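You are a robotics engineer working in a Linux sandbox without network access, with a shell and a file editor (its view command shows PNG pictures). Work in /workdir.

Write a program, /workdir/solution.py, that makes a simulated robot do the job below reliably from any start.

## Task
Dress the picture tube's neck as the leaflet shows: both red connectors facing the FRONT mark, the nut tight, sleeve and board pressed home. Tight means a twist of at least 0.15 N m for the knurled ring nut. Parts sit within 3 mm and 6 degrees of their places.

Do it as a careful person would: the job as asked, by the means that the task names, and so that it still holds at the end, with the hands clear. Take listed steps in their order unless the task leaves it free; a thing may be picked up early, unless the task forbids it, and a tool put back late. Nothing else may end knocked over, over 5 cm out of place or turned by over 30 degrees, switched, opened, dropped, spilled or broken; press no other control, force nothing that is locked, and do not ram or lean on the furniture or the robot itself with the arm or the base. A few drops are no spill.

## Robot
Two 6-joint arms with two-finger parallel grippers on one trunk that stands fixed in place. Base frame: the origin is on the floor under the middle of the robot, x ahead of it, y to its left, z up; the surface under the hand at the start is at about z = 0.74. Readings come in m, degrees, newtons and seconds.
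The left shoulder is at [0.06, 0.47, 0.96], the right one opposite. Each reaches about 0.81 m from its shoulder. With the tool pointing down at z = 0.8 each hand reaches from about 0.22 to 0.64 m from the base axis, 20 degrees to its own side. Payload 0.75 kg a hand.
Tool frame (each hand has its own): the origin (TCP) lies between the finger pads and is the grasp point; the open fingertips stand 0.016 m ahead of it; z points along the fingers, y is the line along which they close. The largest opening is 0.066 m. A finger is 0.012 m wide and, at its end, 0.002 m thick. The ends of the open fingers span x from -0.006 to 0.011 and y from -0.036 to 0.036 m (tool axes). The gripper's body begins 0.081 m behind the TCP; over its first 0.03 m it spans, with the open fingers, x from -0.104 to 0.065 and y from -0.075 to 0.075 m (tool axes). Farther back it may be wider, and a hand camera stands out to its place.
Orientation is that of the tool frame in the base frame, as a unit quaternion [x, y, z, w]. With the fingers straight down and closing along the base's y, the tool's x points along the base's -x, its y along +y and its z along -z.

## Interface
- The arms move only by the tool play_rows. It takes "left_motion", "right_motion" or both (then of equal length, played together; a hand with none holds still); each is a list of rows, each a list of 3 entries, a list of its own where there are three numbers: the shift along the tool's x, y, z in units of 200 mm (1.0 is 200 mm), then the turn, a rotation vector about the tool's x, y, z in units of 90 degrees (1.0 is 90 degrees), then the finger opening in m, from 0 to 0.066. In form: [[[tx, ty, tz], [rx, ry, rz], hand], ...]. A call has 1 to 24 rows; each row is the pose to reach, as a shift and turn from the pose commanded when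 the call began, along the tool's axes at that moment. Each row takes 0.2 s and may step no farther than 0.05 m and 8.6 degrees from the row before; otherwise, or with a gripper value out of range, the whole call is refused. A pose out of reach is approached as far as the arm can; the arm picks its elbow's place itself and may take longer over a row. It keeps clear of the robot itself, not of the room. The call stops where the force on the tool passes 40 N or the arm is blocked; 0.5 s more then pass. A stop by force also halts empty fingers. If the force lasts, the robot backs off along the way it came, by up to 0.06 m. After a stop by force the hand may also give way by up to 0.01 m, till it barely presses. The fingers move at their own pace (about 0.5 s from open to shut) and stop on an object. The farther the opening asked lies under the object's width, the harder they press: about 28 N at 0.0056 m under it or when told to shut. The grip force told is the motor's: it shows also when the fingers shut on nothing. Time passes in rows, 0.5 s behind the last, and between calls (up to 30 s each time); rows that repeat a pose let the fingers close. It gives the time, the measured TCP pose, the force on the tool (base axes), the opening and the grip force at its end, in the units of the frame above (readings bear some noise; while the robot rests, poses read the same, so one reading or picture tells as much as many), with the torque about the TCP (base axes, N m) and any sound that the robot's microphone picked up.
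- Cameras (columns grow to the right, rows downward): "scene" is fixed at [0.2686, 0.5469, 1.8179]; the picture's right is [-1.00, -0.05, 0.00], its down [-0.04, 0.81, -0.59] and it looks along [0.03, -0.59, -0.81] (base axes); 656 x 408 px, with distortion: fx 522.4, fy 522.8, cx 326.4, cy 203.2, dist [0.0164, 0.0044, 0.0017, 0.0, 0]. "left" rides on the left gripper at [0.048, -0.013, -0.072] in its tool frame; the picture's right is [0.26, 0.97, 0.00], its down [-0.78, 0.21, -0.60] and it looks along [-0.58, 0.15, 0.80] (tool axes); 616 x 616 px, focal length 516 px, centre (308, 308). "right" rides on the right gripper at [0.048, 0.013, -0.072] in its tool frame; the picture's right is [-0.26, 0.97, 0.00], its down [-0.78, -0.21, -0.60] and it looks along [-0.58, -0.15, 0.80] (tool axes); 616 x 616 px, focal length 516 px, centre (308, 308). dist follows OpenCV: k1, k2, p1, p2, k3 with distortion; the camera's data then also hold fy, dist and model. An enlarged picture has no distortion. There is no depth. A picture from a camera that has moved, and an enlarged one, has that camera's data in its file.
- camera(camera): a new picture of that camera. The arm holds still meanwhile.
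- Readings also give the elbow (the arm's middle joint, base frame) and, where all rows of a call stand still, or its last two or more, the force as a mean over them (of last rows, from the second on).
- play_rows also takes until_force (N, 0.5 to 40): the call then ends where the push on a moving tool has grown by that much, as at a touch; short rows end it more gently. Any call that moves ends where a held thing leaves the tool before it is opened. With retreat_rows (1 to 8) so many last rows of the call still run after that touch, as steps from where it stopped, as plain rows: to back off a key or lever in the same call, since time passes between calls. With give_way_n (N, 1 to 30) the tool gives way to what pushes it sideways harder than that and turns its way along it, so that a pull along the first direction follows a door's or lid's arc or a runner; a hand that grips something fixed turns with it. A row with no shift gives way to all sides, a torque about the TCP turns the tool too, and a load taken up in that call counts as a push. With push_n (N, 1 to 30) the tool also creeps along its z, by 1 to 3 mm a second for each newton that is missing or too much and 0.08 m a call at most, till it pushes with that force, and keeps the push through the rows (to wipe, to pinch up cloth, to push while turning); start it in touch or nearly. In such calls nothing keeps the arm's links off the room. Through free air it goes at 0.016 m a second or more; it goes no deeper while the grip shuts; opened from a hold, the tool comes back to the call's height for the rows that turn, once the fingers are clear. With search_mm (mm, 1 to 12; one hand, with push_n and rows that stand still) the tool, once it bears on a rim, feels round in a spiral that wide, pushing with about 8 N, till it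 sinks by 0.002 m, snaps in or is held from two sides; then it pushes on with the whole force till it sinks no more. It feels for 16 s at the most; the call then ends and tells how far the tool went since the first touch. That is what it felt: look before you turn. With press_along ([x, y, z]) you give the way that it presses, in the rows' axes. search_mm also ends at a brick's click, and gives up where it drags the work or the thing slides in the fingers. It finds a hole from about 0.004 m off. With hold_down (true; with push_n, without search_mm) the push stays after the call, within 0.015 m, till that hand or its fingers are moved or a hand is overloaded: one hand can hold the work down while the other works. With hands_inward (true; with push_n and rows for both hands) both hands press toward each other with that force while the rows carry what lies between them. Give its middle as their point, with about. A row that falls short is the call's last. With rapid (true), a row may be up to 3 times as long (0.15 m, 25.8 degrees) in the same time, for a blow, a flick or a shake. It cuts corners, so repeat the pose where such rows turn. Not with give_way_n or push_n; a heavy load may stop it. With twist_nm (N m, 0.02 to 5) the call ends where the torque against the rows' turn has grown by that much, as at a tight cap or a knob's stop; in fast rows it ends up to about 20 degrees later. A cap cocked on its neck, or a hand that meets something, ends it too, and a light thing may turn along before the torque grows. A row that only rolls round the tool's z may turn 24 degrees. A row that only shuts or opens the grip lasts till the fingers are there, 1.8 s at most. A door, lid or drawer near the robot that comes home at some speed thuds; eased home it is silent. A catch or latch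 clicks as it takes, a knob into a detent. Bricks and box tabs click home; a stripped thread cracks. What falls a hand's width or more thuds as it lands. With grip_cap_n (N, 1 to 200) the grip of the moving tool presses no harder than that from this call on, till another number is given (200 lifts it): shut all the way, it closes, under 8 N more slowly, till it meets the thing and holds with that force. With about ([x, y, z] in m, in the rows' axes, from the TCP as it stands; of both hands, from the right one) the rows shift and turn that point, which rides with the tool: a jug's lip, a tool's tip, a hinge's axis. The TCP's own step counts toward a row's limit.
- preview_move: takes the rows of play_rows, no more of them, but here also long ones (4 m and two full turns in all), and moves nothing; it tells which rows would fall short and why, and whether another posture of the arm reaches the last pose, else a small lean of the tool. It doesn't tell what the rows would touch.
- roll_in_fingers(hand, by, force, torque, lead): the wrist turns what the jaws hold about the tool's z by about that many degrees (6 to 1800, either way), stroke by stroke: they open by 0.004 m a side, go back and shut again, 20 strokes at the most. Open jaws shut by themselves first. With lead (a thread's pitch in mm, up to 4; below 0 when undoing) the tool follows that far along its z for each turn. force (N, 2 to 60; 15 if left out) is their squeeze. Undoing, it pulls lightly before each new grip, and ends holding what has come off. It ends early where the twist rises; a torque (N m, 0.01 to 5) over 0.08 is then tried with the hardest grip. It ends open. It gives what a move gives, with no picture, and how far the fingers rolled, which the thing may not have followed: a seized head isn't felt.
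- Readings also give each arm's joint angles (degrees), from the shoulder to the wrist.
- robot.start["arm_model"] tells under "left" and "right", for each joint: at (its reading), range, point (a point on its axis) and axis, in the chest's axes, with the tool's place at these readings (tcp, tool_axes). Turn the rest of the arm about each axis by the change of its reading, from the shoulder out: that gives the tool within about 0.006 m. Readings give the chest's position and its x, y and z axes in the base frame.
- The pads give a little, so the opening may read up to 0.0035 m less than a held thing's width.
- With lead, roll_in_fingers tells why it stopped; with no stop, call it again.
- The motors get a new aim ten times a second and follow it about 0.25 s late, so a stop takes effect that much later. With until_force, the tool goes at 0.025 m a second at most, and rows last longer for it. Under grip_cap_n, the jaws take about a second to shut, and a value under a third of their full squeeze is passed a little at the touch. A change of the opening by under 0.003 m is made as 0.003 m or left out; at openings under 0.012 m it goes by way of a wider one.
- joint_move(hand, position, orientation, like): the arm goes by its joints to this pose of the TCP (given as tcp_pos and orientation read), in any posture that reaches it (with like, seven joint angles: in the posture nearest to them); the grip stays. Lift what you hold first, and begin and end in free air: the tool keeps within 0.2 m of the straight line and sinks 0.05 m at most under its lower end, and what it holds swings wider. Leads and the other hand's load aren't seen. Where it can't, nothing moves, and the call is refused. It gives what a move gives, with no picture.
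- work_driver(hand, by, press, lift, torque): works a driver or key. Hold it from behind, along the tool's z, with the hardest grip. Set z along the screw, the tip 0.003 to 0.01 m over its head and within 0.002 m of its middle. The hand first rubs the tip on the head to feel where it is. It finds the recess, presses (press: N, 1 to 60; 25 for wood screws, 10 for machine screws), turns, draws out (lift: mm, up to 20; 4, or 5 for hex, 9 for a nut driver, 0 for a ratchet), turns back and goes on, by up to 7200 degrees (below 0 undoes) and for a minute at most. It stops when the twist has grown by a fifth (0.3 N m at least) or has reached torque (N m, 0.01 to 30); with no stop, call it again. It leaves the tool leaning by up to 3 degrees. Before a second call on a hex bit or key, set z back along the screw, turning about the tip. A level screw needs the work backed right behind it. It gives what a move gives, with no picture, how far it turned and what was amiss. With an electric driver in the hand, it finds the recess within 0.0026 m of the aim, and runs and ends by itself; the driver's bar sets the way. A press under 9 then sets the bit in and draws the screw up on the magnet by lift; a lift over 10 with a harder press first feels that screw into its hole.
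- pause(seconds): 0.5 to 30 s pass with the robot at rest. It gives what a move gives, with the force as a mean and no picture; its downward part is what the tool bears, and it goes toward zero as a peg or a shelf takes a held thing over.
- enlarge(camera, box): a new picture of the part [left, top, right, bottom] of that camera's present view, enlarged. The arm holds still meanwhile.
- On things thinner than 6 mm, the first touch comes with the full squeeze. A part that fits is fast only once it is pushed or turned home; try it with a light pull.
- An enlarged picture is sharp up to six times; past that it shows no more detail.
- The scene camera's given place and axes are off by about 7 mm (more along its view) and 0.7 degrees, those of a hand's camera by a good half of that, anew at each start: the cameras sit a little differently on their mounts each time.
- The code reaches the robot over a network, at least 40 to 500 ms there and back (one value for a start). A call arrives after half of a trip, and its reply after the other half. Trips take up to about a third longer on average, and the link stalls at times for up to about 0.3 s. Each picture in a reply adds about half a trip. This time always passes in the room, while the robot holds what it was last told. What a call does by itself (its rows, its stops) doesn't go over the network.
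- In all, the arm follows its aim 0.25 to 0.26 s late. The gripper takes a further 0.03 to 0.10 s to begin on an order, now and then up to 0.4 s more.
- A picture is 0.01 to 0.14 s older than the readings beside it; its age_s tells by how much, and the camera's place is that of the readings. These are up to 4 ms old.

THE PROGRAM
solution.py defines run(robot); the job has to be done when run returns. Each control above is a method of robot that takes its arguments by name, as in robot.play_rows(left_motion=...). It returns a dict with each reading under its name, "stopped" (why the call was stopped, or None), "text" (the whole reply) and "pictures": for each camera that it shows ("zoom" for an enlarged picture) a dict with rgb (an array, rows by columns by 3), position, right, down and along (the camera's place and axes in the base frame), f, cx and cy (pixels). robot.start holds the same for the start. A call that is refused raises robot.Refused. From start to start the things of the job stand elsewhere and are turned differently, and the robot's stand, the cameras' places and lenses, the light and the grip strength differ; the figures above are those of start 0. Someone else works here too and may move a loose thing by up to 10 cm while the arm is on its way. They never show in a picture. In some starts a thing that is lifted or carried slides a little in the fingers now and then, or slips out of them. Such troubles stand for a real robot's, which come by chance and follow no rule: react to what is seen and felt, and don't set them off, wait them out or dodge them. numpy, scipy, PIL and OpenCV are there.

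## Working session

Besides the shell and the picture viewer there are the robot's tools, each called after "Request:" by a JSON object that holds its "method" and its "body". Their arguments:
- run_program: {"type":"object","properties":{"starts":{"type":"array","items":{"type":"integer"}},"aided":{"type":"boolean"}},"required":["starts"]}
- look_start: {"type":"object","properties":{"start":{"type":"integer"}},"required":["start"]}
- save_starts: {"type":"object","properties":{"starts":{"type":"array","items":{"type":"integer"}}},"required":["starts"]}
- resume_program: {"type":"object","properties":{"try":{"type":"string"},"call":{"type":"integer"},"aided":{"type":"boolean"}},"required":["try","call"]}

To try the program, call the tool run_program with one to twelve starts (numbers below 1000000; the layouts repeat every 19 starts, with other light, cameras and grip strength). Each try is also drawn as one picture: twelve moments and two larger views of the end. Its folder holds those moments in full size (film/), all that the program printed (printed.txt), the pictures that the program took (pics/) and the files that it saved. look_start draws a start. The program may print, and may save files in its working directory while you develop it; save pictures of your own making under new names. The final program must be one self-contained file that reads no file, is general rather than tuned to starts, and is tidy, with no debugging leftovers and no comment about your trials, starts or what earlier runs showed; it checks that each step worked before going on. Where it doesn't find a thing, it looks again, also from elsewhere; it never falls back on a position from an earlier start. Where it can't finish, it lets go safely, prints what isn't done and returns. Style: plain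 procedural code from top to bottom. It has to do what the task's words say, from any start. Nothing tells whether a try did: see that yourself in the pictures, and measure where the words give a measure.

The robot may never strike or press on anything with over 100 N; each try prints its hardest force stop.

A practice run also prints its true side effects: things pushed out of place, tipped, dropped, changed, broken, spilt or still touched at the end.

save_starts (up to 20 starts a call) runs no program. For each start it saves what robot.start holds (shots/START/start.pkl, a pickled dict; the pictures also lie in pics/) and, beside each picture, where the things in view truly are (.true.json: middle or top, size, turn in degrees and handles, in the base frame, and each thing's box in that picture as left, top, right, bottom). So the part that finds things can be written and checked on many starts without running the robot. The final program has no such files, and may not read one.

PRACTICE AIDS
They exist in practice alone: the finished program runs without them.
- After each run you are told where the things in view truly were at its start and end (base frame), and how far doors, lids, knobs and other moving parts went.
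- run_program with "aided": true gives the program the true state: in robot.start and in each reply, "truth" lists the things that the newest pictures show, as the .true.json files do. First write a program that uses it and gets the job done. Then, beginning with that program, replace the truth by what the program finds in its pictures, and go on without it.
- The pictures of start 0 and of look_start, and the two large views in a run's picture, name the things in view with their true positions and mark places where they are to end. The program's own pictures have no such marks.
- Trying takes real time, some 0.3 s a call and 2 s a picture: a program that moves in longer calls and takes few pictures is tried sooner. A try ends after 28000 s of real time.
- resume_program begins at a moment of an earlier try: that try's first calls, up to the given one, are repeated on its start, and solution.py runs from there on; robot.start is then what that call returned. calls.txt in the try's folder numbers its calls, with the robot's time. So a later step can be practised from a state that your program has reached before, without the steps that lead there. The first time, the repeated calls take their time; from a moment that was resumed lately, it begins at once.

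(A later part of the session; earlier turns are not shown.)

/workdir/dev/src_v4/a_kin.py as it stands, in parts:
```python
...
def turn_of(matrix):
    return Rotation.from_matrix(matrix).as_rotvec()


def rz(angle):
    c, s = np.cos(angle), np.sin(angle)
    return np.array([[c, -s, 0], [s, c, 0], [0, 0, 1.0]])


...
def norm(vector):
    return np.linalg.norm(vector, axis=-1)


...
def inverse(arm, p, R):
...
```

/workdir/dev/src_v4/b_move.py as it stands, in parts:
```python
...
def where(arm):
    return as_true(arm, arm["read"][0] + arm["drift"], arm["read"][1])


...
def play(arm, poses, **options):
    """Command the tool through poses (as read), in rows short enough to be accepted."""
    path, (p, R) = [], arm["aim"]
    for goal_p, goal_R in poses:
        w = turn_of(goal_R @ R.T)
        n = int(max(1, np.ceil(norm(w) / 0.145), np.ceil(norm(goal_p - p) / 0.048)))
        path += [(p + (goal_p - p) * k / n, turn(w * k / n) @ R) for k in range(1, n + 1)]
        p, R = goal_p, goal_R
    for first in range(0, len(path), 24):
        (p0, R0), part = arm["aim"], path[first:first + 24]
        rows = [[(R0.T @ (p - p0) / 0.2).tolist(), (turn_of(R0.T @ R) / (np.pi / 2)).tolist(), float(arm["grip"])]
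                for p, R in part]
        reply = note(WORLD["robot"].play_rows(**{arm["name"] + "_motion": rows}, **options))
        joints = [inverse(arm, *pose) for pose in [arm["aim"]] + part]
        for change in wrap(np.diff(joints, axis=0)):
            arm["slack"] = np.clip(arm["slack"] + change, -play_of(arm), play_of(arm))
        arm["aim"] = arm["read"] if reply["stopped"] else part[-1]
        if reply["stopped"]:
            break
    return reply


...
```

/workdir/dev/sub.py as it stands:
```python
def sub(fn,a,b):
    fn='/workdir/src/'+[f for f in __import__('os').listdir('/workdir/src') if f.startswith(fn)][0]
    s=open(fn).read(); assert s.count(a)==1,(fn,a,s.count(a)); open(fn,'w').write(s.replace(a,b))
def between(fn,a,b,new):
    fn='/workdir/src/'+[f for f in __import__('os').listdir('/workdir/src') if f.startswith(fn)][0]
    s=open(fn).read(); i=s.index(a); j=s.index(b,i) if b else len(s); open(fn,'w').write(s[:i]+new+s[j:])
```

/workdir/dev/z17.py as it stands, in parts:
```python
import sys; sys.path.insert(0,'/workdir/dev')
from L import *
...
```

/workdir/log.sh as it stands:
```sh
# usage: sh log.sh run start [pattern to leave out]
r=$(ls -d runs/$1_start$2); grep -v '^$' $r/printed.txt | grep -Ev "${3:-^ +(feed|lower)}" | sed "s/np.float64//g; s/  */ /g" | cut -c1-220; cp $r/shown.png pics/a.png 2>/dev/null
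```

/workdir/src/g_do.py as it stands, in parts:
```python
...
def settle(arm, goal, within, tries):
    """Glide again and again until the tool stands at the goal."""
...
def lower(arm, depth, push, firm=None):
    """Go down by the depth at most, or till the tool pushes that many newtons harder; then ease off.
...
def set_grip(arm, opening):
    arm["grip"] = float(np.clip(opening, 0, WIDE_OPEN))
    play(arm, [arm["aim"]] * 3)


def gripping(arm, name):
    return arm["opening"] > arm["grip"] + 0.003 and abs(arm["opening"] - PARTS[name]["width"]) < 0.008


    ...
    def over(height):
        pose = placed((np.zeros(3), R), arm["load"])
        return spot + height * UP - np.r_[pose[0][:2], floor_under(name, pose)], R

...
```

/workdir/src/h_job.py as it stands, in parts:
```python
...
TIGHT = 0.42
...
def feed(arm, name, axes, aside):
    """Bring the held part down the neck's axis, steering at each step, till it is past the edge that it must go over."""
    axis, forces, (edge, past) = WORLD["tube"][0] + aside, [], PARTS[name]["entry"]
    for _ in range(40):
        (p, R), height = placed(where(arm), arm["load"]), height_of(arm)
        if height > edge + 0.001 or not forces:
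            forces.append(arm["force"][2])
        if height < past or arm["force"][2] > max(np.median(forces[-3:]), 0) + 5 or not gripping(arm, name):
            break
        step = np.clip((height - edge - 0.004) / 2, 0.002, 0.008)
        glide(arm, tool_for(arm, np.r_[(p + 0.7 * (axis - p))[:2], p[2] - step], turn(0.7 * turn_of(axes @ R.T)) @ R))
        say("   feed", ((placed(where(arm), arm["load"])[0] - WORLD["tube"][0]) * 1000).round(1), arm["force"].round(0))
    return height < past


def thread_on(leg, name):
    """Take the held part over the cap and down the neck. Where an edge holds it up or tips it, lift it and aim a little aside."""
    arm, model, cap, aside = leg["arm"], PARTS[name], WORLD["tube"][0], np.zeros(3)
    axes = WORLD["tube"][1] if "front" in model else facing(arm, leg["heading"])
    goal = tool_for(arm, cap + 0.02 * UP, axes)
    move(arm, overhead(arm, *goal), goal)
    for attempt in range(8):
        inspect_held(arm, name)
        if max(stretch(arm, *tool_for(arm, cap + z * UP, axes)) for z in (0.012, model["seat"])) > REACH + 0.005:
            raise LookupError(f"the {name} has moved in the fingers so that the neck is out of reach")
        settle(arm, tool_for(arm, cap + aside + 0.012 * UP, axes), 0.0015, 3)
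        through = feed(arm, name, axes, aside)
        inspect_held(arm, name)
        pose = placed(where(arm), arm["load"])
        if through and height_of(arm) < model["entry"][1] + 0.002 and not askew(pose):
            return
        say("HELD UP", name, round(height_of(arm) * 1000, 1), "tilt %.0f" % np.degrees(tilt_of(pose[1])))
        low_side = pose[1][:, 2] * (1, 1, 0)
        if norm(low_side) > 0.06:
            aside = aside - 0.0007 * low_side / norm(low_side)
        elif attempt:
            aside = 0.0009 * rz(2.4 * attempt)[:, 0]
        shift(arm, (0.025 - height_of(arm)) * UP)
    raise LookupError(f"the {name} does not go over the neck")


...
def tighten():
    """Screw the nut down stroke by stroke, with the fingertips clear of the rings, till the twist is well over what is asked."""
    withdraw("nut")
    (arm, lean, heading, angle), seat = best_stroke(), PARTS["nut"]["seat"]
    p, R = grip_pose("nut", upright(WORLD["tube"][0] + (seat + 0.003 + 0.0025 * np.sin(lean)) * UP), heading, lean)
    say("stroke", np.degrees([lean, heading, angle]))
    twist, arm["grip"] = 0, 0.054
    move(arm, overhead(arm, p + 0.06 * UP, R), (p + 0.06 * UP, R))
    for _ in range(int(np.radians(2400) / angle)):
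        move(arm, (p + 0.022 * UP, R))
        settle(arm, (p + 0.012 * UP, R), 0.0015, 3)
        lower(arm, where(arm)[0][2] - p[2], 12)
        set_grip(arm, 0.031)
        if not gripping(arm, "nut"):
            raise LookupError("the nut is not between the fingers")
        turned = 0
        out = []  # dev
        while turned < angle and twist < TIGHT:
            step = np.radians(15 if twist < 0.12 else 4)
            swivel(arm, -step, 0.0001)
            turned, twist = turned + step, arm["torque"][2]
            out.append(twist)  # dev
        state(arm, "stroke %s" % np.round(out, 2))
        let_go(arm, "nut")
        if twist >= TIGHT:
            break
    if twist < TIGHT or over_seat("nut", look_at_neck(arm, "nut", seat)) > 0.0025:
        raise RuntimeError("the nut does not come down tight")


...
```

```bash
cd /workdir && sh log.sh 042 71 'settle' | cut -c1-150 | sed -n '/CHECKPOINT yoke/,/CHECKPOINT sleeve/p' | grep -v '^found' | awk '/feed/{split($0,a,"]"); n=split(a[1],b," "); z=b[n]+0; if (z>-7) next} {print}'
```

```text
CHECKPOINT yoke 288.8
leg sleeve left lean 28 turn 280 cost 21 None
#8 inspect sleeve [0.3 2.2 0. ] -0.0 agree 0.73
#9 inspect sleeve [-7. 1.2 -0. ] 0.0 agree 0.02
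Looking again: the sleeve is not where it was.
TROUBLE ['dress', 'fetch', 'pick', 'inspect']
CHECKPOINT trouble1 304.6
#10stray sleeve [0.601 0.177 0.74 ] votes 5.4 [0.6051 0.1758 0.7401] tilt 0 agree 0.62
leg sleeve left lean 28 turn 340 cost 25 None
#11 inspect sleeve [-1.5 0.4 0.4] 0.0 agree 0.76
#12 inspect sleeve [ 0. -0.3 -0.3] 0.0 agree 0.72
#13 held sleeve [13.7 -0.2 28.7] moved [ 0.9 -0.4 -0.1] [ 0. 0.1 -0. ] sure 0.72 open 27.4
#14 held sleeve [13.7 -0.2 28.7] moved [ 0. -0. 0.] [0. 0. 0.] sure 0.76 open 27.4
#15 held sleeve [13.7 -0.2 28.7] moved [-0. 0. -0.] [-0. 0. -0.] sure 0.74 open 27.4
 feed [ 0.8 -0.5 -7.3] [ 3. -5. 1.]
 feed [ 0.1 0.4 -9.8] [ 5. -7. -0.]
 feed [ -0.3 0.1 -12.1] [ 6. -9. 0.]
 feed [ -0.2 0.3 -13.3] [ 5. -9. 2.]
 feed [ -0.3 0.2 -13.3] [ 4. -8. 4.]
 feed [ -0.1 0.1 -13.4] [-0. 2. 6.]
#16 held sleeve [13.7 -0.2 28.7] moved [-0. 0. -0.] [ 0. -0. 0.] sure 0.73 open 27.2
HELD UP sleeve -13.1 tilt 0
#17 held sleeve [13.7 -0.2 28.7] moved [0. 0. 0.] [-0. -0. -0.] sure 0.73 open 27.2
 feed [-0.4 -0.1 -8.6] [ 3. -4. 2.]
 feed [ 1. 1.1 -9. ] [-4. 5. -1.]
 feed [ 0.2 0.5 -9. ] [0. 1. 2.]
 feed [ -0.7 -1. -10.1] [ 1. -1. 2.]
 feed [ -0.1 -0.8 -13.1] [ 2. -1. 9.]
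#18 held sleeve [13.7 -0.2 28.7] moved [-0. 0. 0.] [0. 0. 0.] sure 0.72 open 27.2
HELD UP sleeve -12.9 tilt 0
#19 held sleeve [13.7 -0.2 28.7] moved [-0. 0. -0.] [0. 0. 0.] sure 0.72 open 27.2
 feed [-1.6 0.9 -9.3] [-3. 5. -0.]
 feed [ 0.1 -0.3 -9.9] [ 1. -2. -0.]
 feed [ -0.7 0.4 -13.1] [ 5. -8. 1.]
 feed [ -0.7 0.1 -14.1] [ 4. -7. 5.]
 feed [ -0.7 0.1 -14.3] [ 2. -3. 7.]
#20 held sleeve [13.7 -0.2 28.7] moved [0. 0. 0.] [ 0. -0. 0.] sure 0.71 open 27.2
HELD UP sleeve -14.0 tilt 0
#21 held sleeve [13.7 -0.2 28.7] moved [-0. 0. -0.] [-0. -0. -0.] sure 0.72 open 27.2
 feed [ 0.1 -0.4 -9.5] [ 5. -8. 0.]
 feed [ -0.2 -0.3 -13. ] [ 6. -7. 3.]
 feed [ -0.2 -0.3 -12.8] [ 4. -5. 0.]
 feed [ -0.1 -0.7 -12.8] [ 5. -5. 4.]
 feed [ -0.1 -0.7 -12.8] [ 2. -3. 6.]
 feed [ 0. -1.1 -13.2] [-7. 10. 5.]
 feed [ 0.3 -1.2 -13.2] [-2. 4. 9.]
#22 held sleeve [14.5 -0. 28.3] moved [ 0.7 0.1 -0.4] [-0.3 2.4 0.2] sure 0.70 open 27.2
HELD UP sleeve -13.2 tilt 2
#23 held sleeve [14.5 -0. 28.3] moved [ 0. -0. 0.] [-0. 0. -0.] sure 0.75 open 27.2
 feed [-0.1 0.6 -7.3] [ 1. -2. 3.]
 feed [ -1.1 2. -12.6] [-5. 7. -2.]
 feed [ 1.6 0.3 -11.2] [ 2. -1. 4.]
 feed [ 1.6 0.2 -11.3] [ 3. -4. 6.]
 feed [ 0.1 0.8 -13.6] [-1. 1. 1.]
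 feed [ -0.7 0.8 -16.9] [1. 0. 2.]
 feed [ -0.5 0.9 -17.7] [-4. 4. 3.]
 feed [ -0.7 0.3 -21.1] [-2. 2. 5.]
 feed [ -0.5 0.3 -22.5] [-3. 3. 5.]
 feed [ -0.1 0.2 -24.5] [-3. 4. 5.]
 feed [ -0.4 0.1 -25.4] [-4. 5. 6.]
 feed [ -0.2 -0. -25.9] [-5. 5. 10.]
#24 held sleeve [15.6 -0. 27.4] moved [ 1.2 0. -0.8] [-0. 3.7 0. ] sure 0.68 open 27.2
HELD UP sleeve -25.5 tilt 4
#25 held sleeve [15.6 -0. 27.4] moved [-0. -0. -0.] [-0. -0. -0.] sure 0.73 open 27.2
 feed [-0.3 2. -7.9] [-1. 1. 1.]
 feed [-0.1 1.2 -9.6] [0. 0. 1.]
 feed [ 0. 0.1 -11.7] [-0. -0. 7.]
#26 held sleeve [15.6 -0. 27.4] moved [ 0. -0. 0.] [0. 0. 0.] sure 0.73 open 27.2
HELD UP sleeve -13.7 tilt 0
#27 held sleeve [15.6 -0. 27.4] moved [-0. 0. -0.] [ 0. 0. -0.] sure 0.74 open 27.2
 feed [ 0.9 -0.6 -9.8] [ 2. -4. 1.]
 feed [ 0.9 -0.7 -11. ] [ 2. -0. 8.]
#28 held sleeve [15.6 -0. 27.4] moved [-0. 0. -0.] [-0. 0. 0.] sure 0.74 open 27.2
HELD UP sleeve -11.2 tilt 0
#29 held sleeve [15.6 -0. 27.4] moved [-0. 0. 0.] [ 0. 0. -0.] sure 0.74 open 27.2
 feed [ -0.6 1.6 -12.1] [-1. 3. -1.]
 feed [ -0.3 0.9 -13.4] [ 3. -4. 5.]
 feed [ -0.2 0.8 -13.4] [ 2. -2. 4.]
 feed [ 0.1 0.2 -13.8] [-1. 4. 6.]
 feed [ 0.2 0.2 -13.8] [-1. 4. 7.]
 feed [ -0.6 1.1 -19.2] [-3. 4. -0.]
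 feed [ -0.3 1.1 -21.2] [ 2. -3. 1.]
 feed [ -0.7 1. -23.1] [ 1. -4. 2.]
 feed [ -0.4 1.1 -25.7] [ 0. -2. 2.]
 feed [ -0.3 1.1 -28.1] [-0. -0. 1.]
#30 held sleeve [15.6 -0. 27.4] moved [ 0. -0. 0.] [-0. -0. -0.] sure 0.73 open 27.2
#31 held sleeve [15.6 -0. 27.4] moved [-0. 0. -0.] [-0. -0. -0.] sure 0.40 open 27.2
 lower [ -1.9 2.3 -27.9] lag [-1.2 -1.1 6.2] 0.1 F [-1. 1. 3.] o 27.2
 lower [ -1.9 2.4 -30.8] lag [-1.2 -1. 6.3] 0.1 F [-1. 2. 3.] o 27.2
 lower [ -1.8 2.4 -32.8] lag [-1.1 -1.1 7.3] 0.0 F [-1. 3. 5.] o 27.2
HEARD snap None 625.0
 lower [ -1.7 2.2 -34.1] lag [-1. -1.3 9. ] 0.1 F [-2. 2. 11.] o 27.2
 lower [ -1.7 2.2 -34.1] lag [-1. -1.4 11.9] -0.0 F [-3. 5. 13.] o 27.2
 lower [ -1.6 2.1 -34.2] lag [-0.8 -1.5 14.8] 0.1 F [-6. 8. 15.] o 27.2
 lower [ -1.7 2. -34.4] lag [-0.8 -1.7 17.7] -0.1 F [-6. 10. 16.] o 27.2
 lower [ -1.6 2. -34.4] lag [-0.7 -1.8 20.7] -0.1 F [-9. 12. 18.] o 27.2
 lower [ -1.5 1.9 -34.5] lag [-0.5 -2. 23.6] -0.0 F [-11. 15. 20.] o 27.2
 lower [ -1.4 1.9 -34.6] lag [-0.3 -2.1 26.4] 0.0 F [-12. 17. 23.] o 27.2
 lower [ -1. 1.3 -35.5] lag [ 0.1 -2.8 28.5] 0.1 F [-11. 16. 23.] o 27.2
 lower [ -0.8 0.9 -36.1] lag [ 0.4 -3.3 31. ] 0.1 F [-10. 15. 25.] o 27.2
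bottom sleeve -1.1 snapped True
#32 on neck sleeve [-0.8 1. 0.8] [-0.1 -0.1 -0. ] agree 0.52
CHECKPOINT sleeve 654.8
```

```bash
cd /workdir && for f in runs/0{29,30,32,34,37,40,42}_start*/printed.txt; do grep -A6 -E 'Looking again.*(left the tool|not in the fingers|no longer|not between|slipp|dropp|lost)' $f | grep -E 'TRUTH|TROUBLE' | head -2 | tr '\n' ' ' | sed "s|^|$(dirname $f | cut -c6-) |" | cut -c1-200 | grep . ; done; ls -d runs/0{29,30,32,34,37,40,42}_start* | wc -l
```

```text
030_start23 TROUBLE ['dress', 'mount', 'fetch', 'pick', 'move'] TRUTH yoke [0.101, -0.057, 0.165] -157.0 tilt 101 
032_start47 TROUBLE ['dress', 'mount', 'fetch', 'pick', 'move'] TRUTH nut [0.273, -0.273, 0.745] 15.0 tilt 0 
032_start49 TROUBLE ['dress', 'mount', 'fetch', 'pick', 'move'] TRUTH yoke [0.324, 0.023, 0.763] 32.0 tilt 0 
034_start26 TROUBLE ['dress', 'fetch', 'pick', 'inspect_held'] TRUTH yoke [0.542, -0.273, 0.763] -121.0 tilt 0 
034_start42 TROUBLE ['dress', 'fetch', 'pick', 'move'] TRUTH yoke [0.64, 0.088, 0.763] 126.0 tilt 0 
034_start44 TROUBLE ['dress', 'fetch', 'pick', 'inspect_held'] TRUTH yoke [0.342, 0.191, 0.763] 98.0 tilt 0 
034_start49 TROUBLE ['dress', 'fetch', 'set_down', 'move'] TRUTH sleeve [0.353, -0.011, 0.756] -165.0 tilt 0 
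040_start49 TROUBLE ['dress', 'fetch', 'pick', 'move'] TRUTH board [0.398, -0.067, 0.754] 7.0 tilt 180 
040_start58 TROUBLE ['dress', 'tighten'] TRUTH nut [0.408, -0.06, 0.91] -128.0 tilt 0 
042_start87 TROUBLE ['dress', 'fetch', 'pick', 'move'] TRUTH board [0.604, 0.135, 0.754] -6.0 tilt 0 
64
```

```bash
cd /workdir && cat > /tmp/e1.py <<'E'
import sys; sys.path.insert(0,'/workdir/dev')
from sub import *
sub('b','''    """Command the tool through poses (as read), in rows short enough to be accepted."""''',
'''    """Command the tool through poses (as read), in rows short enough to be accepted. A nearly straight elbow gets
    more rows, as its jerks would read as large forces."""''')
sub('b','''        w = turn_of(goal_R @ R.T)
        n = int(max(1, np.ceil(norm(w) / 0.145), np.ceil(norm(goal_p - p) / 0.048)))
''','''        w, bends = turn_of(goal_R @ R.T), (inverse(arm, p, R)[2], inverse(arm, goal_p, goal_R)[2])
        n = int(np.ceil(max(1, norm(w) / 0.145, norm(goal_p - p) / 0.048, np.ptp(bends) / (0.15 * min(bends) + 0.01))))
''')
sub('h','''        lower(arm, where(arm)[0][2] - p[2], 12)
        set_grip(arm, 0.031)
        if not gripping(arm, "nut"):
            raise LookupError("the nut is not between the fingers")
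        turned = 0
        out = []  # dev
        while turned < angle and twist < TIGHT:
''','''        settle(arm, (p, R), 0.002, 3)
        set_grip(arm, 0.031)
        if not gripping(arm, "nut"):
            raise LookupError("the nut is not between the fingers")
        turned = 0
        out = []  # dev
        while turned < angle and twist < TIGHT and where(arm)[0][2] > p[2] - 0.002:
''')
sub('h','''    """Bring the held part down the neck's axis, steering at each step, till it is past the edge that it must go over."""''',
'''    """Bring the held part down the neck's axis, steering at each step, till it is well past the edge that it must go over.
    From there on the neck guides it."""''')
sub('h','''        step = np.clip((height - edge - 0.004) / 2, 0.002, 0.008)
''','''        axis, step = p if height < edge - 0.0035 else axis, np.clip((height - edge - 0.004) / 2, 0.002, 0.008)
''')
sub('h','for attempt in range(8):\n        inspect_held','for attempt in range(12):\n        inspect_held')
sub('h','aside = 0.0009 * rz(2.4 * attempt)[:, 0]','aside = 0.0005 * np.sqrt(attempt + 1.5) * rz(2.4 * attempt)[:, 0]')
E
python3 /tmp/e1.py; sed -n '/^def feed/,/^def on_neck/p' src/h_job.py;  sed -n '/^def tighten/,/^def withdraw/p' src/h_job.py
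```

```text
def feed(arm, name, axes, aside):
    """Bring the held part down the neck's axis, steering at each step, till it is well past the edge that it must go over.
    From there on the neck guides it."""
    axis, forces, (edge, past) = WORLD["tube"][0] + aside, [], PARTS[name]["entry"]
    for _ in range(40):
        (p, R), height = placed(where(arm), arm["load"]), height_of(arm)
        if height > edge + 0.001 or not forces:
            forces.append(arm["force"][2])
        if height < past or arm["force"][2] > max(np.median(forces[-3:]), 0) + 5 or not gripping(arm, name):
            break
        axis, step = p if height < edge - 0.0035 else axis, np.clip((height - edge - 0.004) / 2, 0.002, 0.008)
        glide(arm, tool_for(arm, np.r_[(p + 0.7 * (axis - p))[:2], p[2] - step], turn(0.7 * turn_of(axes @ R.T)) @ R))
        say("   feed", ((placed(where(arm), arm["load"])[0] - WORLD["tube"][0]) * 1000).round(1), arm["force"].round(0))
    return height < past


def thread_on(leg, name):
    """Take the held part over the cap and down the neck. Where an edge holds it up or tips it, lift it and aim a little aside."""
    arm, model, cap, aside = leg["arm"], PARTS[name], WORLD["tube"][0], np.zeros(3)
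    axes = WORLD["tube"][1] if "front" in model else facing(arm, leg["heading"])
    goal = tool_for(arm, cap + 0.02 * UP, axes)
    move(arm, overhead(arm, *goal), goal)
    for attempt in range(12):
        inspect_held(arm, name)
        if max(stretch(arm, *tool_for(arm, cap + z * UP, axes)) for z in (0.012, model["seat"])) > REACH + 0.005:
            raise LookupError(f"the {name} has moved in the fingers so that the neck is out of reach")
        settle(arm, tool_for(arm, cap + aside + 0.012 * UP, axes), 0.0015, 3)
        through = feed(arm, name, axes, aside)
        inspect_held(arm, name)
        pose = placed(where(arm), arm["load"])
        if through and height_of(arm) < model["entry"][1] + 0.002 and not askew(pose):
            return
        say("HELD UP", name, round(height_of(arm) * 1000, 1), "tilt %.0f" % np.degrees(tilt_of(pose[1])))
        low_side = pose[1][:, 2] * (1, 1, 0)
        if norm(low_side) > 0.06:
            aside = aside - 0.0007 * low_side / norm(low_side)
        elif attempt:
            aside = 0.0005 * np.sqrt(attempt + 1.5) * rz(2.4 * attempt)[:, 0]
        shift(arm, (0.025 - height_of(arm)) * UP)
    raise LookupError(f"the {name} does not go over the neck")


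def on_neck(name, pictures, spin):
def tighten():
    """Screw the nut down stroke by stroke, with the fingertips clear of the rings, till the twist is well over what is asked."""
    withdraw("nut")
    (arm, lean, heading, angle), seat = best_stroke(), PARTS["nut"]["seat"]
    p, R = grip_pose("nut", upright(WORLD["tube"][0] + (seat + 0.003 + 0.0025 * np.sin(lean)) * UP), heading, lean)
    say("stroke", np.degrees([lean, heading, angle]))
    twist, arm["grip"] = 0, 0.054
    move(arm, overhead(arm, p + 0.06 * UP, R), (p + 0.06 * UP, R))
    for _ in range(int(np.radians(2400) / angle)):
        move(arm, (p + 0.022 * UP, R))
        settle(arm, (p + 0.012 * UP, R), 0.0015, 3)
        settle(arm, (p, R), 0.002, 3)
        set_grip(arm, 0.031)
        if not gripping(arm, "nut"):
            raise LookupError("the nut is not between the fingers")
        turned = 0
        out = []  # dev
        while turned < angle and twist < TIGHT and where(arm)[0][2] > p[2] - 0.002:
            step = np.radians(15 if twist < 0.12 else 4)
            swivel(arm, -step, 0.0001)
            turned, twist = turned + step, arm["torque"][2]
            out.append(twist)  # dev
        state(arm, "stroke %s" % np.round(out, 2))
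        let_go(arm, "nut")
        if twist >= TIGHT:
            break
    if twist < TIGHT or over_seat("nut", look_at_neck(arm, "nut", seat)) > 0.0025:
        raise RuntimeError("the nut does not come down tight")


def withdraw(name):
```

```bash
cd /workdir && ls && wc -l src/* && cat dev/build.py && cat src/g_do.py
```

```text
dev
last.sh
log.sh
pics
runs
shots
solution.py
src
start0
  142 src/a_kin.py
  149 src/b_move.py
  102 src/c_cal.py
  254 src/d_see.py
  209 src/e_plan.py
  174 src/f_find.py
  185 src/g_do.py
  271 src/h_job.py
 1486 total
import glob,re,sys
text=''.join(open(f).read() for f in sorted(glob.glob('/workdir/src/[a-y]_*.py')))
if sys.argv[1:2]==['dev']:
    helpers=open('/workdir/dev/L.py').read().split("exec(compile(open(_f).read(),_f,'exec'))\n")[1]
    text="import pickle,sys,time\nsys.path.insert(0,'/workdir/dev')\n"+text.replace('def run(robot)','def job(robot)')+helpers.replace('try: run(robot)','try: job(robot)')+'\nrun=dev_run\n'+''.join(open(f).read() for f in sys.argv[2:])
else:
    text=''.join(l for l in text.splitlines(True) if not re.match(r'\s*(say|show|state)\(',l) and not l.rstrip().endswith('# dev'))
compile(text,'solution.py','exec'); open('/workdir/solution.py','w').write(text); print(len(text.splitlines()),'lines')


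# ---------------------------------------------------------------- fine moves, taking a part and setting it down
# A LookupError says that something is not where it was thought to be; the step then starts over with a new look.

def glide(arm, goal, step=0.005):
    """Go from where the tool truly is to the goal, taking up each joint's slack as it turns round.
    The elbow is never aimed straight: once past that, it would not bend again."""
    here, aim, slack, poses = where(arm), inverse(arm, *arm["aim"]), arm["slack"], []
    path = [here] + [(p, within_reach(arm, p, R, REACH + 0.006)) for p, R in line(arm, here, goal, step)]
    joints = [inverse(arm, p - arm["error"][12:], R) for p, R in path]
    for change in wrap(np.diff(joints, axis=0)):
        taken = np.clip(slack + 6 * change, -play_of(arm), play_of(arm))
        aim, slack = aim + change + taken - slack, taken
        aim[2] = max(aim[2], 0.18)
        poses.append(forward(arm, aim)[:2])
    return play(arm, poses + poses[-1:])["stopped"]


def shift(arm, vector, step=0.005):
    p, R = where(arm)
    return glide(arm, (p + vector, R), step)


def settle(arm, goal, within, tries):
    """Glide again and again until the tool stands at the goal."""
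    for _ in range(tries):
        if glide(arm, goal) or norm(arm["force"]) > 20:
            raise LookupError(f"the {arm['name']} hand has met something")
        p, R = where(arm)
        miss = goal[0] - p
        say("   settle", (miss * 1000).round(1), np.degrees(turn_of(goal[1] @ R.T)).round(1), arm["force"])
        if norm(miss[:2]) < within and abs(miss[2]) < 1.5 * within and norm(turn_of(goal[1] @ R.T)) < 0.015:
            break


def heave(arm, extra, height=0.035):
    """Lift straight up. The shoulder gets a head start, or the other joints would drag the load first."""
    joints = inverse(arm, *arm["aim"])
    joints[1] -= arm["slack"][1] + (1 + extra) * play_of(arm)[1]
    play(arm, [forward(arm, joints)[:2]])
    shift(arm, height * UP, 0.012)


def lower(arm, depth, push, firm=None):
    """Go down by the depth at most, or till the tool pushes that many newtons harder; then ease off.
    With firm, it goes on up to that push as long as no snap has been heard. Returns whether it met something."""
    floor, base, met = where(arm)[0][2] - depth, None, False
    for _ in range(int(depth / 0.003 + (firm or push) / 2) + 4):
        left = where(arm)[0][2] - floor
        if met or left < 0.0007:
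            break
        if base is None or arm["force"][2] < base + 2:
            lead, slack = where(arm)[0] - as_true(arm, *arm["aim"])[0], arm["slack"]
        stopped = shift(arm, -np.clip(left, 0.002, 0.003) * UP)
        state(arm, "lower")
        base = min(arm["force"][2], 3) if base is None else base
        met = bool(stopped) or arm["force"][2] > base + (firm if firm and not WORLD["snapped"] else push)
    reached, (p, R) = where(arm)[0], as_true(arm, *arm["aim"])
    if met or base is not None and reached[2] - p[2] > lead[2] + 0.002:
        play(arm, [as_read(arm, reached - lead, R)] * 2)
        arm["slack"] = slack
    return met


def set_grip(arm, opening):
    arm["grip"] = float(np.clip(opening, 0, WIDE_OPEN))
    play(arm, [arm["aim"]] * 3)


def gripping(arm, name):
    return arm["opening"] > arm["grip"] + 0.003 and abs(arm["opening"] - PARTS[name]["width"]) < 0.008


def inspect(arm, name, pose, span):
    """Find a loose part near the pose."""
    model = PARTS[name]
    picture = close_up(arm, pose[0] + model["face"] * UP, model["radius"] + span + 0.006)
    p, R = search(model, [picture], pose, span, 0.0007)[0]
    nearby = [(p + rz(a)[:, 0] * r, R) for r in (0.006, 0.012) for a in np.arange(6) * np.pi / 3]
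    found, agree = best_fit(model, [picture], [(p, R), pose] + nearby, 0.002, 0.03 if askew(pose) else 0.001)
    show(model, picture, found, name)
    say("  inspect", name, ((found[0] - pose[0]) * 1000).round(1), np.degrees(turn_of(found[1] @ pose[1].T))[2].round(1), "agree %.2f" % agree)
    if agree < 0.4:
        raise LookupError(f"the {name} is not where it was")
    return found


def inspect_held(arm, name, standing=False):
    """Measure anew the part's pose in the tool frame."""
    model, held = PARTS[name], arm["load"]
    if not gripping(arm, name):
        raise LookupError(f"the {name} is not in the fingers")
    picture = close_up(arm, placed(where(arm), held)[0] + model["face"] * UP, model["radius"] + 0.012)
    found, sure = pose_in_fingers(model, picture, placed(picture["tool"], held), standing)
    if sure > 0.25:
        arm["load"] = relative(picture["tool"], found)
    show(model, picture, found, name)
    say("  held", name, (arm["load"][0] * 1000).round(1), "moved", ((arm["load"][0] - held[0]) * 1000).round(1), np.degrees(turn_of(arm["load"][1] @ held[1].T)).round(1), "sure %.2f open %.1f" % (sure, arm["opening"] * 1000))


def tool_for(arm, p, R):
    """The tool's pose that puts the held part at this pose."""
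    R = R @ arm["load"][1].T
    return p - R @ arm["load"][0], R


def facing(arm, heading):
    """The held part's axes when it is upright and the hand has this heading."""
    return rz(heading - yaw_of(arm["load"][1].T @ ry(np.pi)))


def close_on(arm, name, pose, grip):
    """Go down to the grip and shut. For a ring that lies on the table the fingertips feel their way down."""
    if "ring" in name and floor_under(name, pose) < WORLD["table"] + 0.012:
        settle(arm, (grip[0] + 0.005 * UP, grip[1]), 0.001, 4)
        lower(arm, where(arm)[0][2] - grip[0][2] + 0.003, 3)
    else:
        settle(arm, grip, 0.001, 4)
    arm["load"] = relative(where(arm), pose)
    set_grip(arm, PARTS[name]["width"] - 0.012)
    inspect_held(arm, name, standing=not askew(pose))


def pick(name, leg):
    """Take the part and lift it. Returns False if a closer look shows that this grip will not do."""
    arm, model = leg["arm"], PARTS[name]

    def grip():
        return grip_pose(name, WORLD["loose"][name], leg["turn"], leg["lean"])

    arm["grip"] = WIDE_OPEN
    move(arm, overhead(arm, *where(arm)), *way_in(arm, *grip())[:2], rest=3)
    WORLD["loose"][name] = inspect(arm, name, WORLD["loose"][name], 0.018)
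    if np.isinf(grip_cost(arm, name, WORLD["loose"][name], leg["turn"], leg["lean"], obstacles(name))):
        move(arm, overhead(arm, *where(arm)))
        return False
    arm["grip"] = model["width"] + model["room"]
    settle(arm, way_in(arm, *grip())[2], 0.0015, 3)
    pose = WORLD["loose"][name] = inspect(arm, name, WORLD["loose"][name], 0.004)
    WORLD["put_back"] = (leg["spot"], pointing(leg["heading"], leg["lean"])) if askew(pose) else (pose[0], grip()[1])
    close_on(arm, name, pose, grip())
    way = way_out(arm, *where(arm))
    heave(arm, 1.6 if name == "yoke" else 0.7)
    del WORLD["loose"][name]
    inspect_held(arm, name)
    move(arm, *way)
    return True


def let_go(arm, name):
    set_grip(arm, max(arm["opening"], PARTS[name]["width"]) + 0.012)
    arm["load"] = None
    heave(arm, 0.3, 0.03)


def set_down(arm, name, spot, R):
    """Put the held part on the spot, with R as the tool's axes. If it leans in the fingers, it rights itself when let go."""
    def over(height):
        pose = placed((np.zeros(3), R), arm["load"])
        return spot + height * UP - np.r_[pose[0][:2], floor_under(name, pose)], R

    move(arm, *way_out(arm, *over(0))[::-1])
    inspect_held(arm, name)
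    settle(arm, over(0.008), 0.002, 3)
    lower(arm, 0.016, 4)
    p, axes = placed(where(arm), arm["load"])
    WORLD["loose"][name] = upright(np.r_[p[:2], spot[2]], yaw_of(axes))
    let_go(arm, name)
    move(arm, *way_out(arm, *where(arm)))


def fetch(name):
    """Take the part, by way of the mat if need be, in a grip that can put it on the neck. Returns that leg."""
    for _ in range(6):
        leg = plan(name)
        say("leg", name, leg["arm"]["name"], "lean %.0f turn %.0f cost %.0f" % (np.degrees(leg["lean"]), np.degrees(leg["turn"]), leg["cost"]), leg["spot"])
        for arm in ARMS.values():
            if arm is not leg["arm"]:
                park(arm)
        if pick(name, leg):
            if leg["spot"] is None:
                return leg
            set_down(leg["arm"], name, leg["spot"], pointing(leg["heading"], leg["lean"]))
    raise LookupError(f"no good grip on the {name} came about")
```

```bash
cd /workdir && cat src/h_job.py
```

```text
# ---------------------------------------------------------------- work at the neck

PRESSED = ("sleeve", "board")
TIGHT = 0.42


def height_of(arm):
    """The held part's height against the top of the cap."""
    return placed(where(arm), arm["load"])[0][2] - WORLD["tube"][0][2]


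def off_front(R):
    return wrap(yaw_of(R) - yaw_of(WORLD["tube"][1]))


def swivel(arm, angle, sink=0.0):
    """Turn the tool about the neck's axis."""
    (p, R), cap = where(arm), WORLD["tube"][0]
    glide(arm, (cap + rz(angle) @ (p - cap) - sink * UP, rz(angle) @ R))


def feed(arm, name, axes, aside):
    """Bring the held part down the neck's axis, steering at each step, till it is well past the edge that it must go over.
    From there on the neck guides it."""
    axis, forces, (edge, past) = WORLD["tube"][0] + aside, [], PARTS[name]["entry"]
    for _ in range(40):
        (p, R), height = placed(where(arm), arm["load"]), height_of(arm)
        if height > edge + 0.001 or not forces:
            forces.append(arm["force"][2])
        if height < past or arm["force"][2] > max(np.median(forces[-3:]), 0) + 5 or not gripping(arm, name):
            break
        axis, step = p if height < edge - 0.0035 else axis, np.clip((height - edge - 0.004) / 2, 0.002, 0.008)
        glide(arm, tool_for(arm, np.r_[(p + 0.7 * (axis - p))[:2], p[2] - step], turn(0.7 * turn_of(axes @ R.T)) @ R))
        say("   feed", ((placed(where(arm), arm["load"])[0] - WORLD["tube"][0]) * 1000).round(1), arm["force"].round(0))
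    return height < past


def thread_on(leg, name):
    """Take the held part over the cap and down the neck. Where an edge holds it up or tips it, lift it and aim a little aside."""
    arm, model, cap, aside = leg["arm"], PARTS[name], WORLD["tube"][0], np.zeros(3)
    axes = WORLD["tube"][1] if "front" in model else facing(arm, leg["heading"])
    goal = tool_for(arm, cap + 0.02 * UP, axes)
    move(arm, overhead(arm, *goal), goal)
    for attempt in range(12):
        inspect_held(arm, name)
        if max(stretch(arm, *tool_for(arm, cap + z * UP, axes)) for z in (0.012, model["seat"])) > REACH + 0.005:
            raise LookupError(f"the {name} has moved in the fingers so that the neck is out of reach")
        settle(arm, tool_for(arm, cap + aside + 0.012 * UP, axes), 0.0015, 3)
        through = feed(arm, name, axes, aside)
        inspect_held(arm, name)
        pose = placed(where(arm), arm["load"])
        if through and height_of(arm) < model["entry"][1] + 0.002 and not askew(pose):
            return
        say("HELD UP", name, round(height_of(arm) * 1000, 1), "tilt %.0f" % np.degrees(tilt_of(pose[1])))
        low_side = pose[1][:, 2] * (1, 1, 0)
        if norm(low_side) > 0.06:
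            aside = aside - 0.0007 * low_side / norm(low_side)
        elif attempt:
            aside = 0.0005 * np.sqrt(attempt + 1.5) * rz(2.4 * attempt)[:, 0]
        shift(arm, (0.025 - height_of(arm)) * UP)
    raise LookupError(f"the {name} does not go over the neck")


def on_neck(name, pictures, spin):
    """The part's pose on the neck, at its seat or caught higher up, and turned from FRONT by up to the spin."""
    model, (cap, axes) = PARTS[name], WORLD["tube"]
    guesses = [(cap + z * UP, axes) for z in np.arange(model["seat"], 0.003, 0.005)]
    guesses += [(cap + (model["entry"][0] - 0.005) * UP, turn(0.3 * rz(a)[:, 0]) @ axes) for a in np.arange(8) * np.pi / 4]
    pose, agree = best_fit(model, pictures, guesses, 0.003, 0.03, spin)
    show(model, pictures[0], pose, name)
    say("  on neck", name, ((pose[0] - cap - model["seat"] * UP) * 1000).round(1), np.degrees(turn_of(pose[1] @ axes.T)).round(1), "agree %.2f" % agree)
    if agree < 0.25 or norm((pose[0] - cap)[:2]) > 0.007:
        raise LookupError(f"the {name} is not to be seen on the neck")
    return pose


def look_at_neck(arm, name, height):
    """The pose of the part that the hand has just let go at this height against the cap."""
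    model, (p, R) = PARTS[name], where(arm)
    face = WORLD["tube"][0] + (height + model["face"]) * UP
    if tilt_of(R @ ry(np.pi)) > 0.15:
        shift(arm, (face - p) - R[:, 2] * (face - p)[2] / R[2, 2])
    return on_neck(name, [close_up(arm, face, model["radius"] + 0.014)], 0.45)


def bring_home(arm, name):
    """Set the held part straight once more just over its seat, lower it or press it home, and let go. Returns its pose."""
    seat = PARTS[name]["seat"]
    if height_of(arm) > seat + 0.012:
        shift(arm, (seat + 0.008 - height_of(arm)) * UP)
        inspect_held(arm, name)
    error = off_front(placed(where(arm), arm["load"])[1])
    if "front" in PARTS[name] and name not in PRESSED and abs(error) > np.radians(1):
        swivel(arm, -error)
    if name in PRESSED:
        lower(arm, height_of(arm) - seat + 0.008, 22, firm=33)
    elif "ring" in name:
        lower(arm, height_of(arm) - seat - 0.006, 4)
    else:
        lower(arm, height_of(arm) - seat + 0.006, 6 if name == "yoke" else 3)
    height = height_of(arm)
    say("bottom", name, round((height - seat) * 1000, 1), "snapped", WORLD["snapped"])
    let_go(arm, name)
    return look_at_neck(arm, name, height)


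def approach_neck(name, pose):
    """Bring an empty hand over the neck, in a posture that can take the part there and set it right."""
    withdraw(name)
    costs = mounting_costs(name) + turn_costs(name)
    if "front" in PARTS[name]:
        costs += by_turn([neck_costs(arm, name) for arm in ARMS.values()])[:, [round(yaw_of(pose[1]) / HEADINGS[1])]]
    leg = best_leg(name, costs[:, None], [None])
    if "front" not in PARTS[name]:
        leg["turn"] = leg["heading"] - yaw_of(pose[1])
    above = grip_pose(name, upright(WORLD["tube"][0] + 0.014 * UP, yaw_of(pose[1])), leg["turn"], leg["lean"])
    leg["arm"]["grip"] = PARTS[name]["width"] + PARTS[name]["room"]
    move(leg["arm"], overhead(leg["arm"], *above), above, rest=3)
    return leg


def over_seat(name, pose):
    return pose[0][2] - WORLD["tube"][0][2] - PARTS[name]["seat"]


def sits_right(name, pose):
    if name in PRESSED:
        return WORLD["snapped"] and over_seat(name, pose) < 0.006
    if name == "nut":
        return over_seat(name, pose) < 0.007 and pose[1][2, 2] > np.cos(np.radians(4))
    return over_seat(name, pose) < 0.0025 and abs(off_front(pose[1])) < np.radians(3.5)


def make_sure(name, pose):
    """Take the part on the neck again for as long as it does not sit right."""
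    model = PARTS[name]
    for _ in range(5):
        if sits_right(name, pose):
            return
        if askew(pose):
            raise LookupError(f"the {name} hangs askew")
        say("AGAIN", name)
        leg = approach_neck(name, pose)
        arm, (p, R) = leg["arm"], grip_pose(name, (pose[0] + 0.0015 * UP, pose[1]), leg["turn"], leg["lean"])
        settle(arm, (p + 0.015 * UP, R), 0.0015, 3)
        close_on(arm, name, pose, (p, R))
        if height_of(arm) > model["entry"][1]:
            heave(arm, 0.7, 0.025 - height_of(arm))
            thread_on(leg, name)
        elif "front" in model and name not in PRESSED:
            heave(arm, 0.3, 0.006)
            inspect_held(arm, name)
        pose = bring_home(arm, name)
    raise RuntimeError(f"the {name} does not come to sit right")


def best_stroke():
    """The arm, and the lean, first heading and angle of the stroke, that suit best for turning the nut."""
    best = (-np.inf,)
    for arm in ARMS.values():
        costs = neck_costs(arm, "nut")
        for (i, heading), (j, lean), steps in itertools.product(enumerate(HEADINGS), enumerate(LEANS), range(4, 17)):
            worth = 2 * steps - costs[i - np.arange(steps + 1), j].max()
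            if worth > best[0]:
                best = worth, arm, lean, heading, steps * HEADINGS[1]
    if len(best) == 1:
        raise RuntimeError("no hand has room to turn the nut")
    return best[1:]


def tighten():
    """Screw the nut down stroke by stroke, with the fingertips clear of the rings, till the twist is well over what is asked."""
    withdraw("nut")
    (arm, lean, heading, angle), seat = best_stroke(), PARTS["nut"]["seat"]
    p, R = grip_pose("nut", upright(WORLD["tube"][0] + (seat + 0.003 + 0.0025 * np.sin(lean)) * UP), heading, lean)
    say("stroke", np.degrees([lean, heading, angle]))
    twist, arm["grip"] = 0, 0.054
    move(arm, overhead(arm, p + 0.06 * UP, R), (p + 0.06 * UP, R))
    for _ in range(int(np.radians(2400) / angle)):
        move(arm, (p + 0.022 * UP, R))
        settle(arm, (p + 0.012 * UP, R), 0.0015, 3)
        settle(arm, (p, R), 0.002, 3)
        set_grip(arm, 0.031)
        if not gripping(arm, "nut"):
            raise LookupError("the nut is not between the fingers")
        turned = 0
        out = []  # dev
        while turned < angle and twist < TIGHT and where(arm)[0][2] > p[2] - 0.002:
            step = np.radians(15 if twist < 0.12 else 4)
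            swivel(arm, -step, 0.0001)
            turned, twist = turned + step, arm["torque"][2]
            out.append(twist)  # dev
        state(arm, "stroke %s" % np.round(out, 2))
        let_go(arm, "nut")
        if twist >= TIGHT:
            break
    if twist < TIGHT or over_seat("nut", look_at_neck(arm, "nut", seat)) > 0.0025:
        raise RuntimeError("the nut does not come down tight")


def withdraw(name):
    """Put back what is held, and bring both hands up and away."""
    for arm in ARMS.values():
        holds = arm["load"] is not None and gripping(arm, name)
        if where(arm)[0][2] < WORLD["table"] + TRAVEL - 0.02 or arm["load"]:
            if not holds:
                set_grip(arm, max(arm["opening"], PARTS[name]["width"] + 0.008))
            heave(arm, 0.3, 0.03)
            move(arm, *way_out(arm, *where(arm)))
        if holds:
            set_down(arm, name, *WORLD["put_back"])
        arm["load"] = None
        park(arm)


def find_again(name, poses):
    """Look for the part on the table, else on the neck. Returns its pose there; one that hangs askew counts as loose."""
    model = PARTS[name]
    withdraw(name)
    WORLD["loose"].pop(name, None)
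    find_parts(survey(poses), [part for part in PARTS if part not in WORLD["done"] + [name]])
    find_stray(name, WORLD["pictures"])
    if name in WORLD["loose"]:
        return WORLD["loose"][name]
    pose = on_neck(name, close_views(WORLD["tube"][0] + (model["seat"] / 2 + model["face"]) * UP, model["radius"] + 0.03), np.pi)
    if askew(pose):
        enter(name, pose)
    return pose


def dress(name):
    """Mount one part. After a surprise, look for it again and go on from where it is."""
    WORLD["snapped"] = False
    for attempt in range(8):
        try:
            if attempt or name not in WORLD["loose"]:
                pose = find_again(name, SURVEY if attempt % 2 else OTHER_SURVEY)
            if name in WORLD["loose"]:
                leg = fetch(name)
                thread_on(leg, name)
                pose = bring_home(leg["arm"], name)
            make_sure(name, pose)
            if name == "nut":
                tighten()
            return withdraw(name)
        except LookupError as surprise:
            print(f"Looking again: {surprise}.")
            trouble(name, surprise)  # dev
    raise RuntimeError(f"the {name} could not be mounted")


def run(robot):
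    begin(robot)
    name = next(iter(PARTS))
    try:
        take_stock()
        mounted("stock")  # dev
        for name in PARTS:
            dress(name)
            WORLD["done"].append(name)
            mounted(name)  # dev
        print("The neck is dressed.")
    except (RuntimeError, LookupError, robot.Refused) as reason:
        print(f"Stopped, because {reason}. Not done: {', '.join(part for part in PARTS if part not in WORLD['done'])}.")
    try:
        if "table" in WORLD:
            withdraw(name)
    except (LookupError, robot.Refused) as reason:
        print(f"The hands could not be parked: {reason}.")
```

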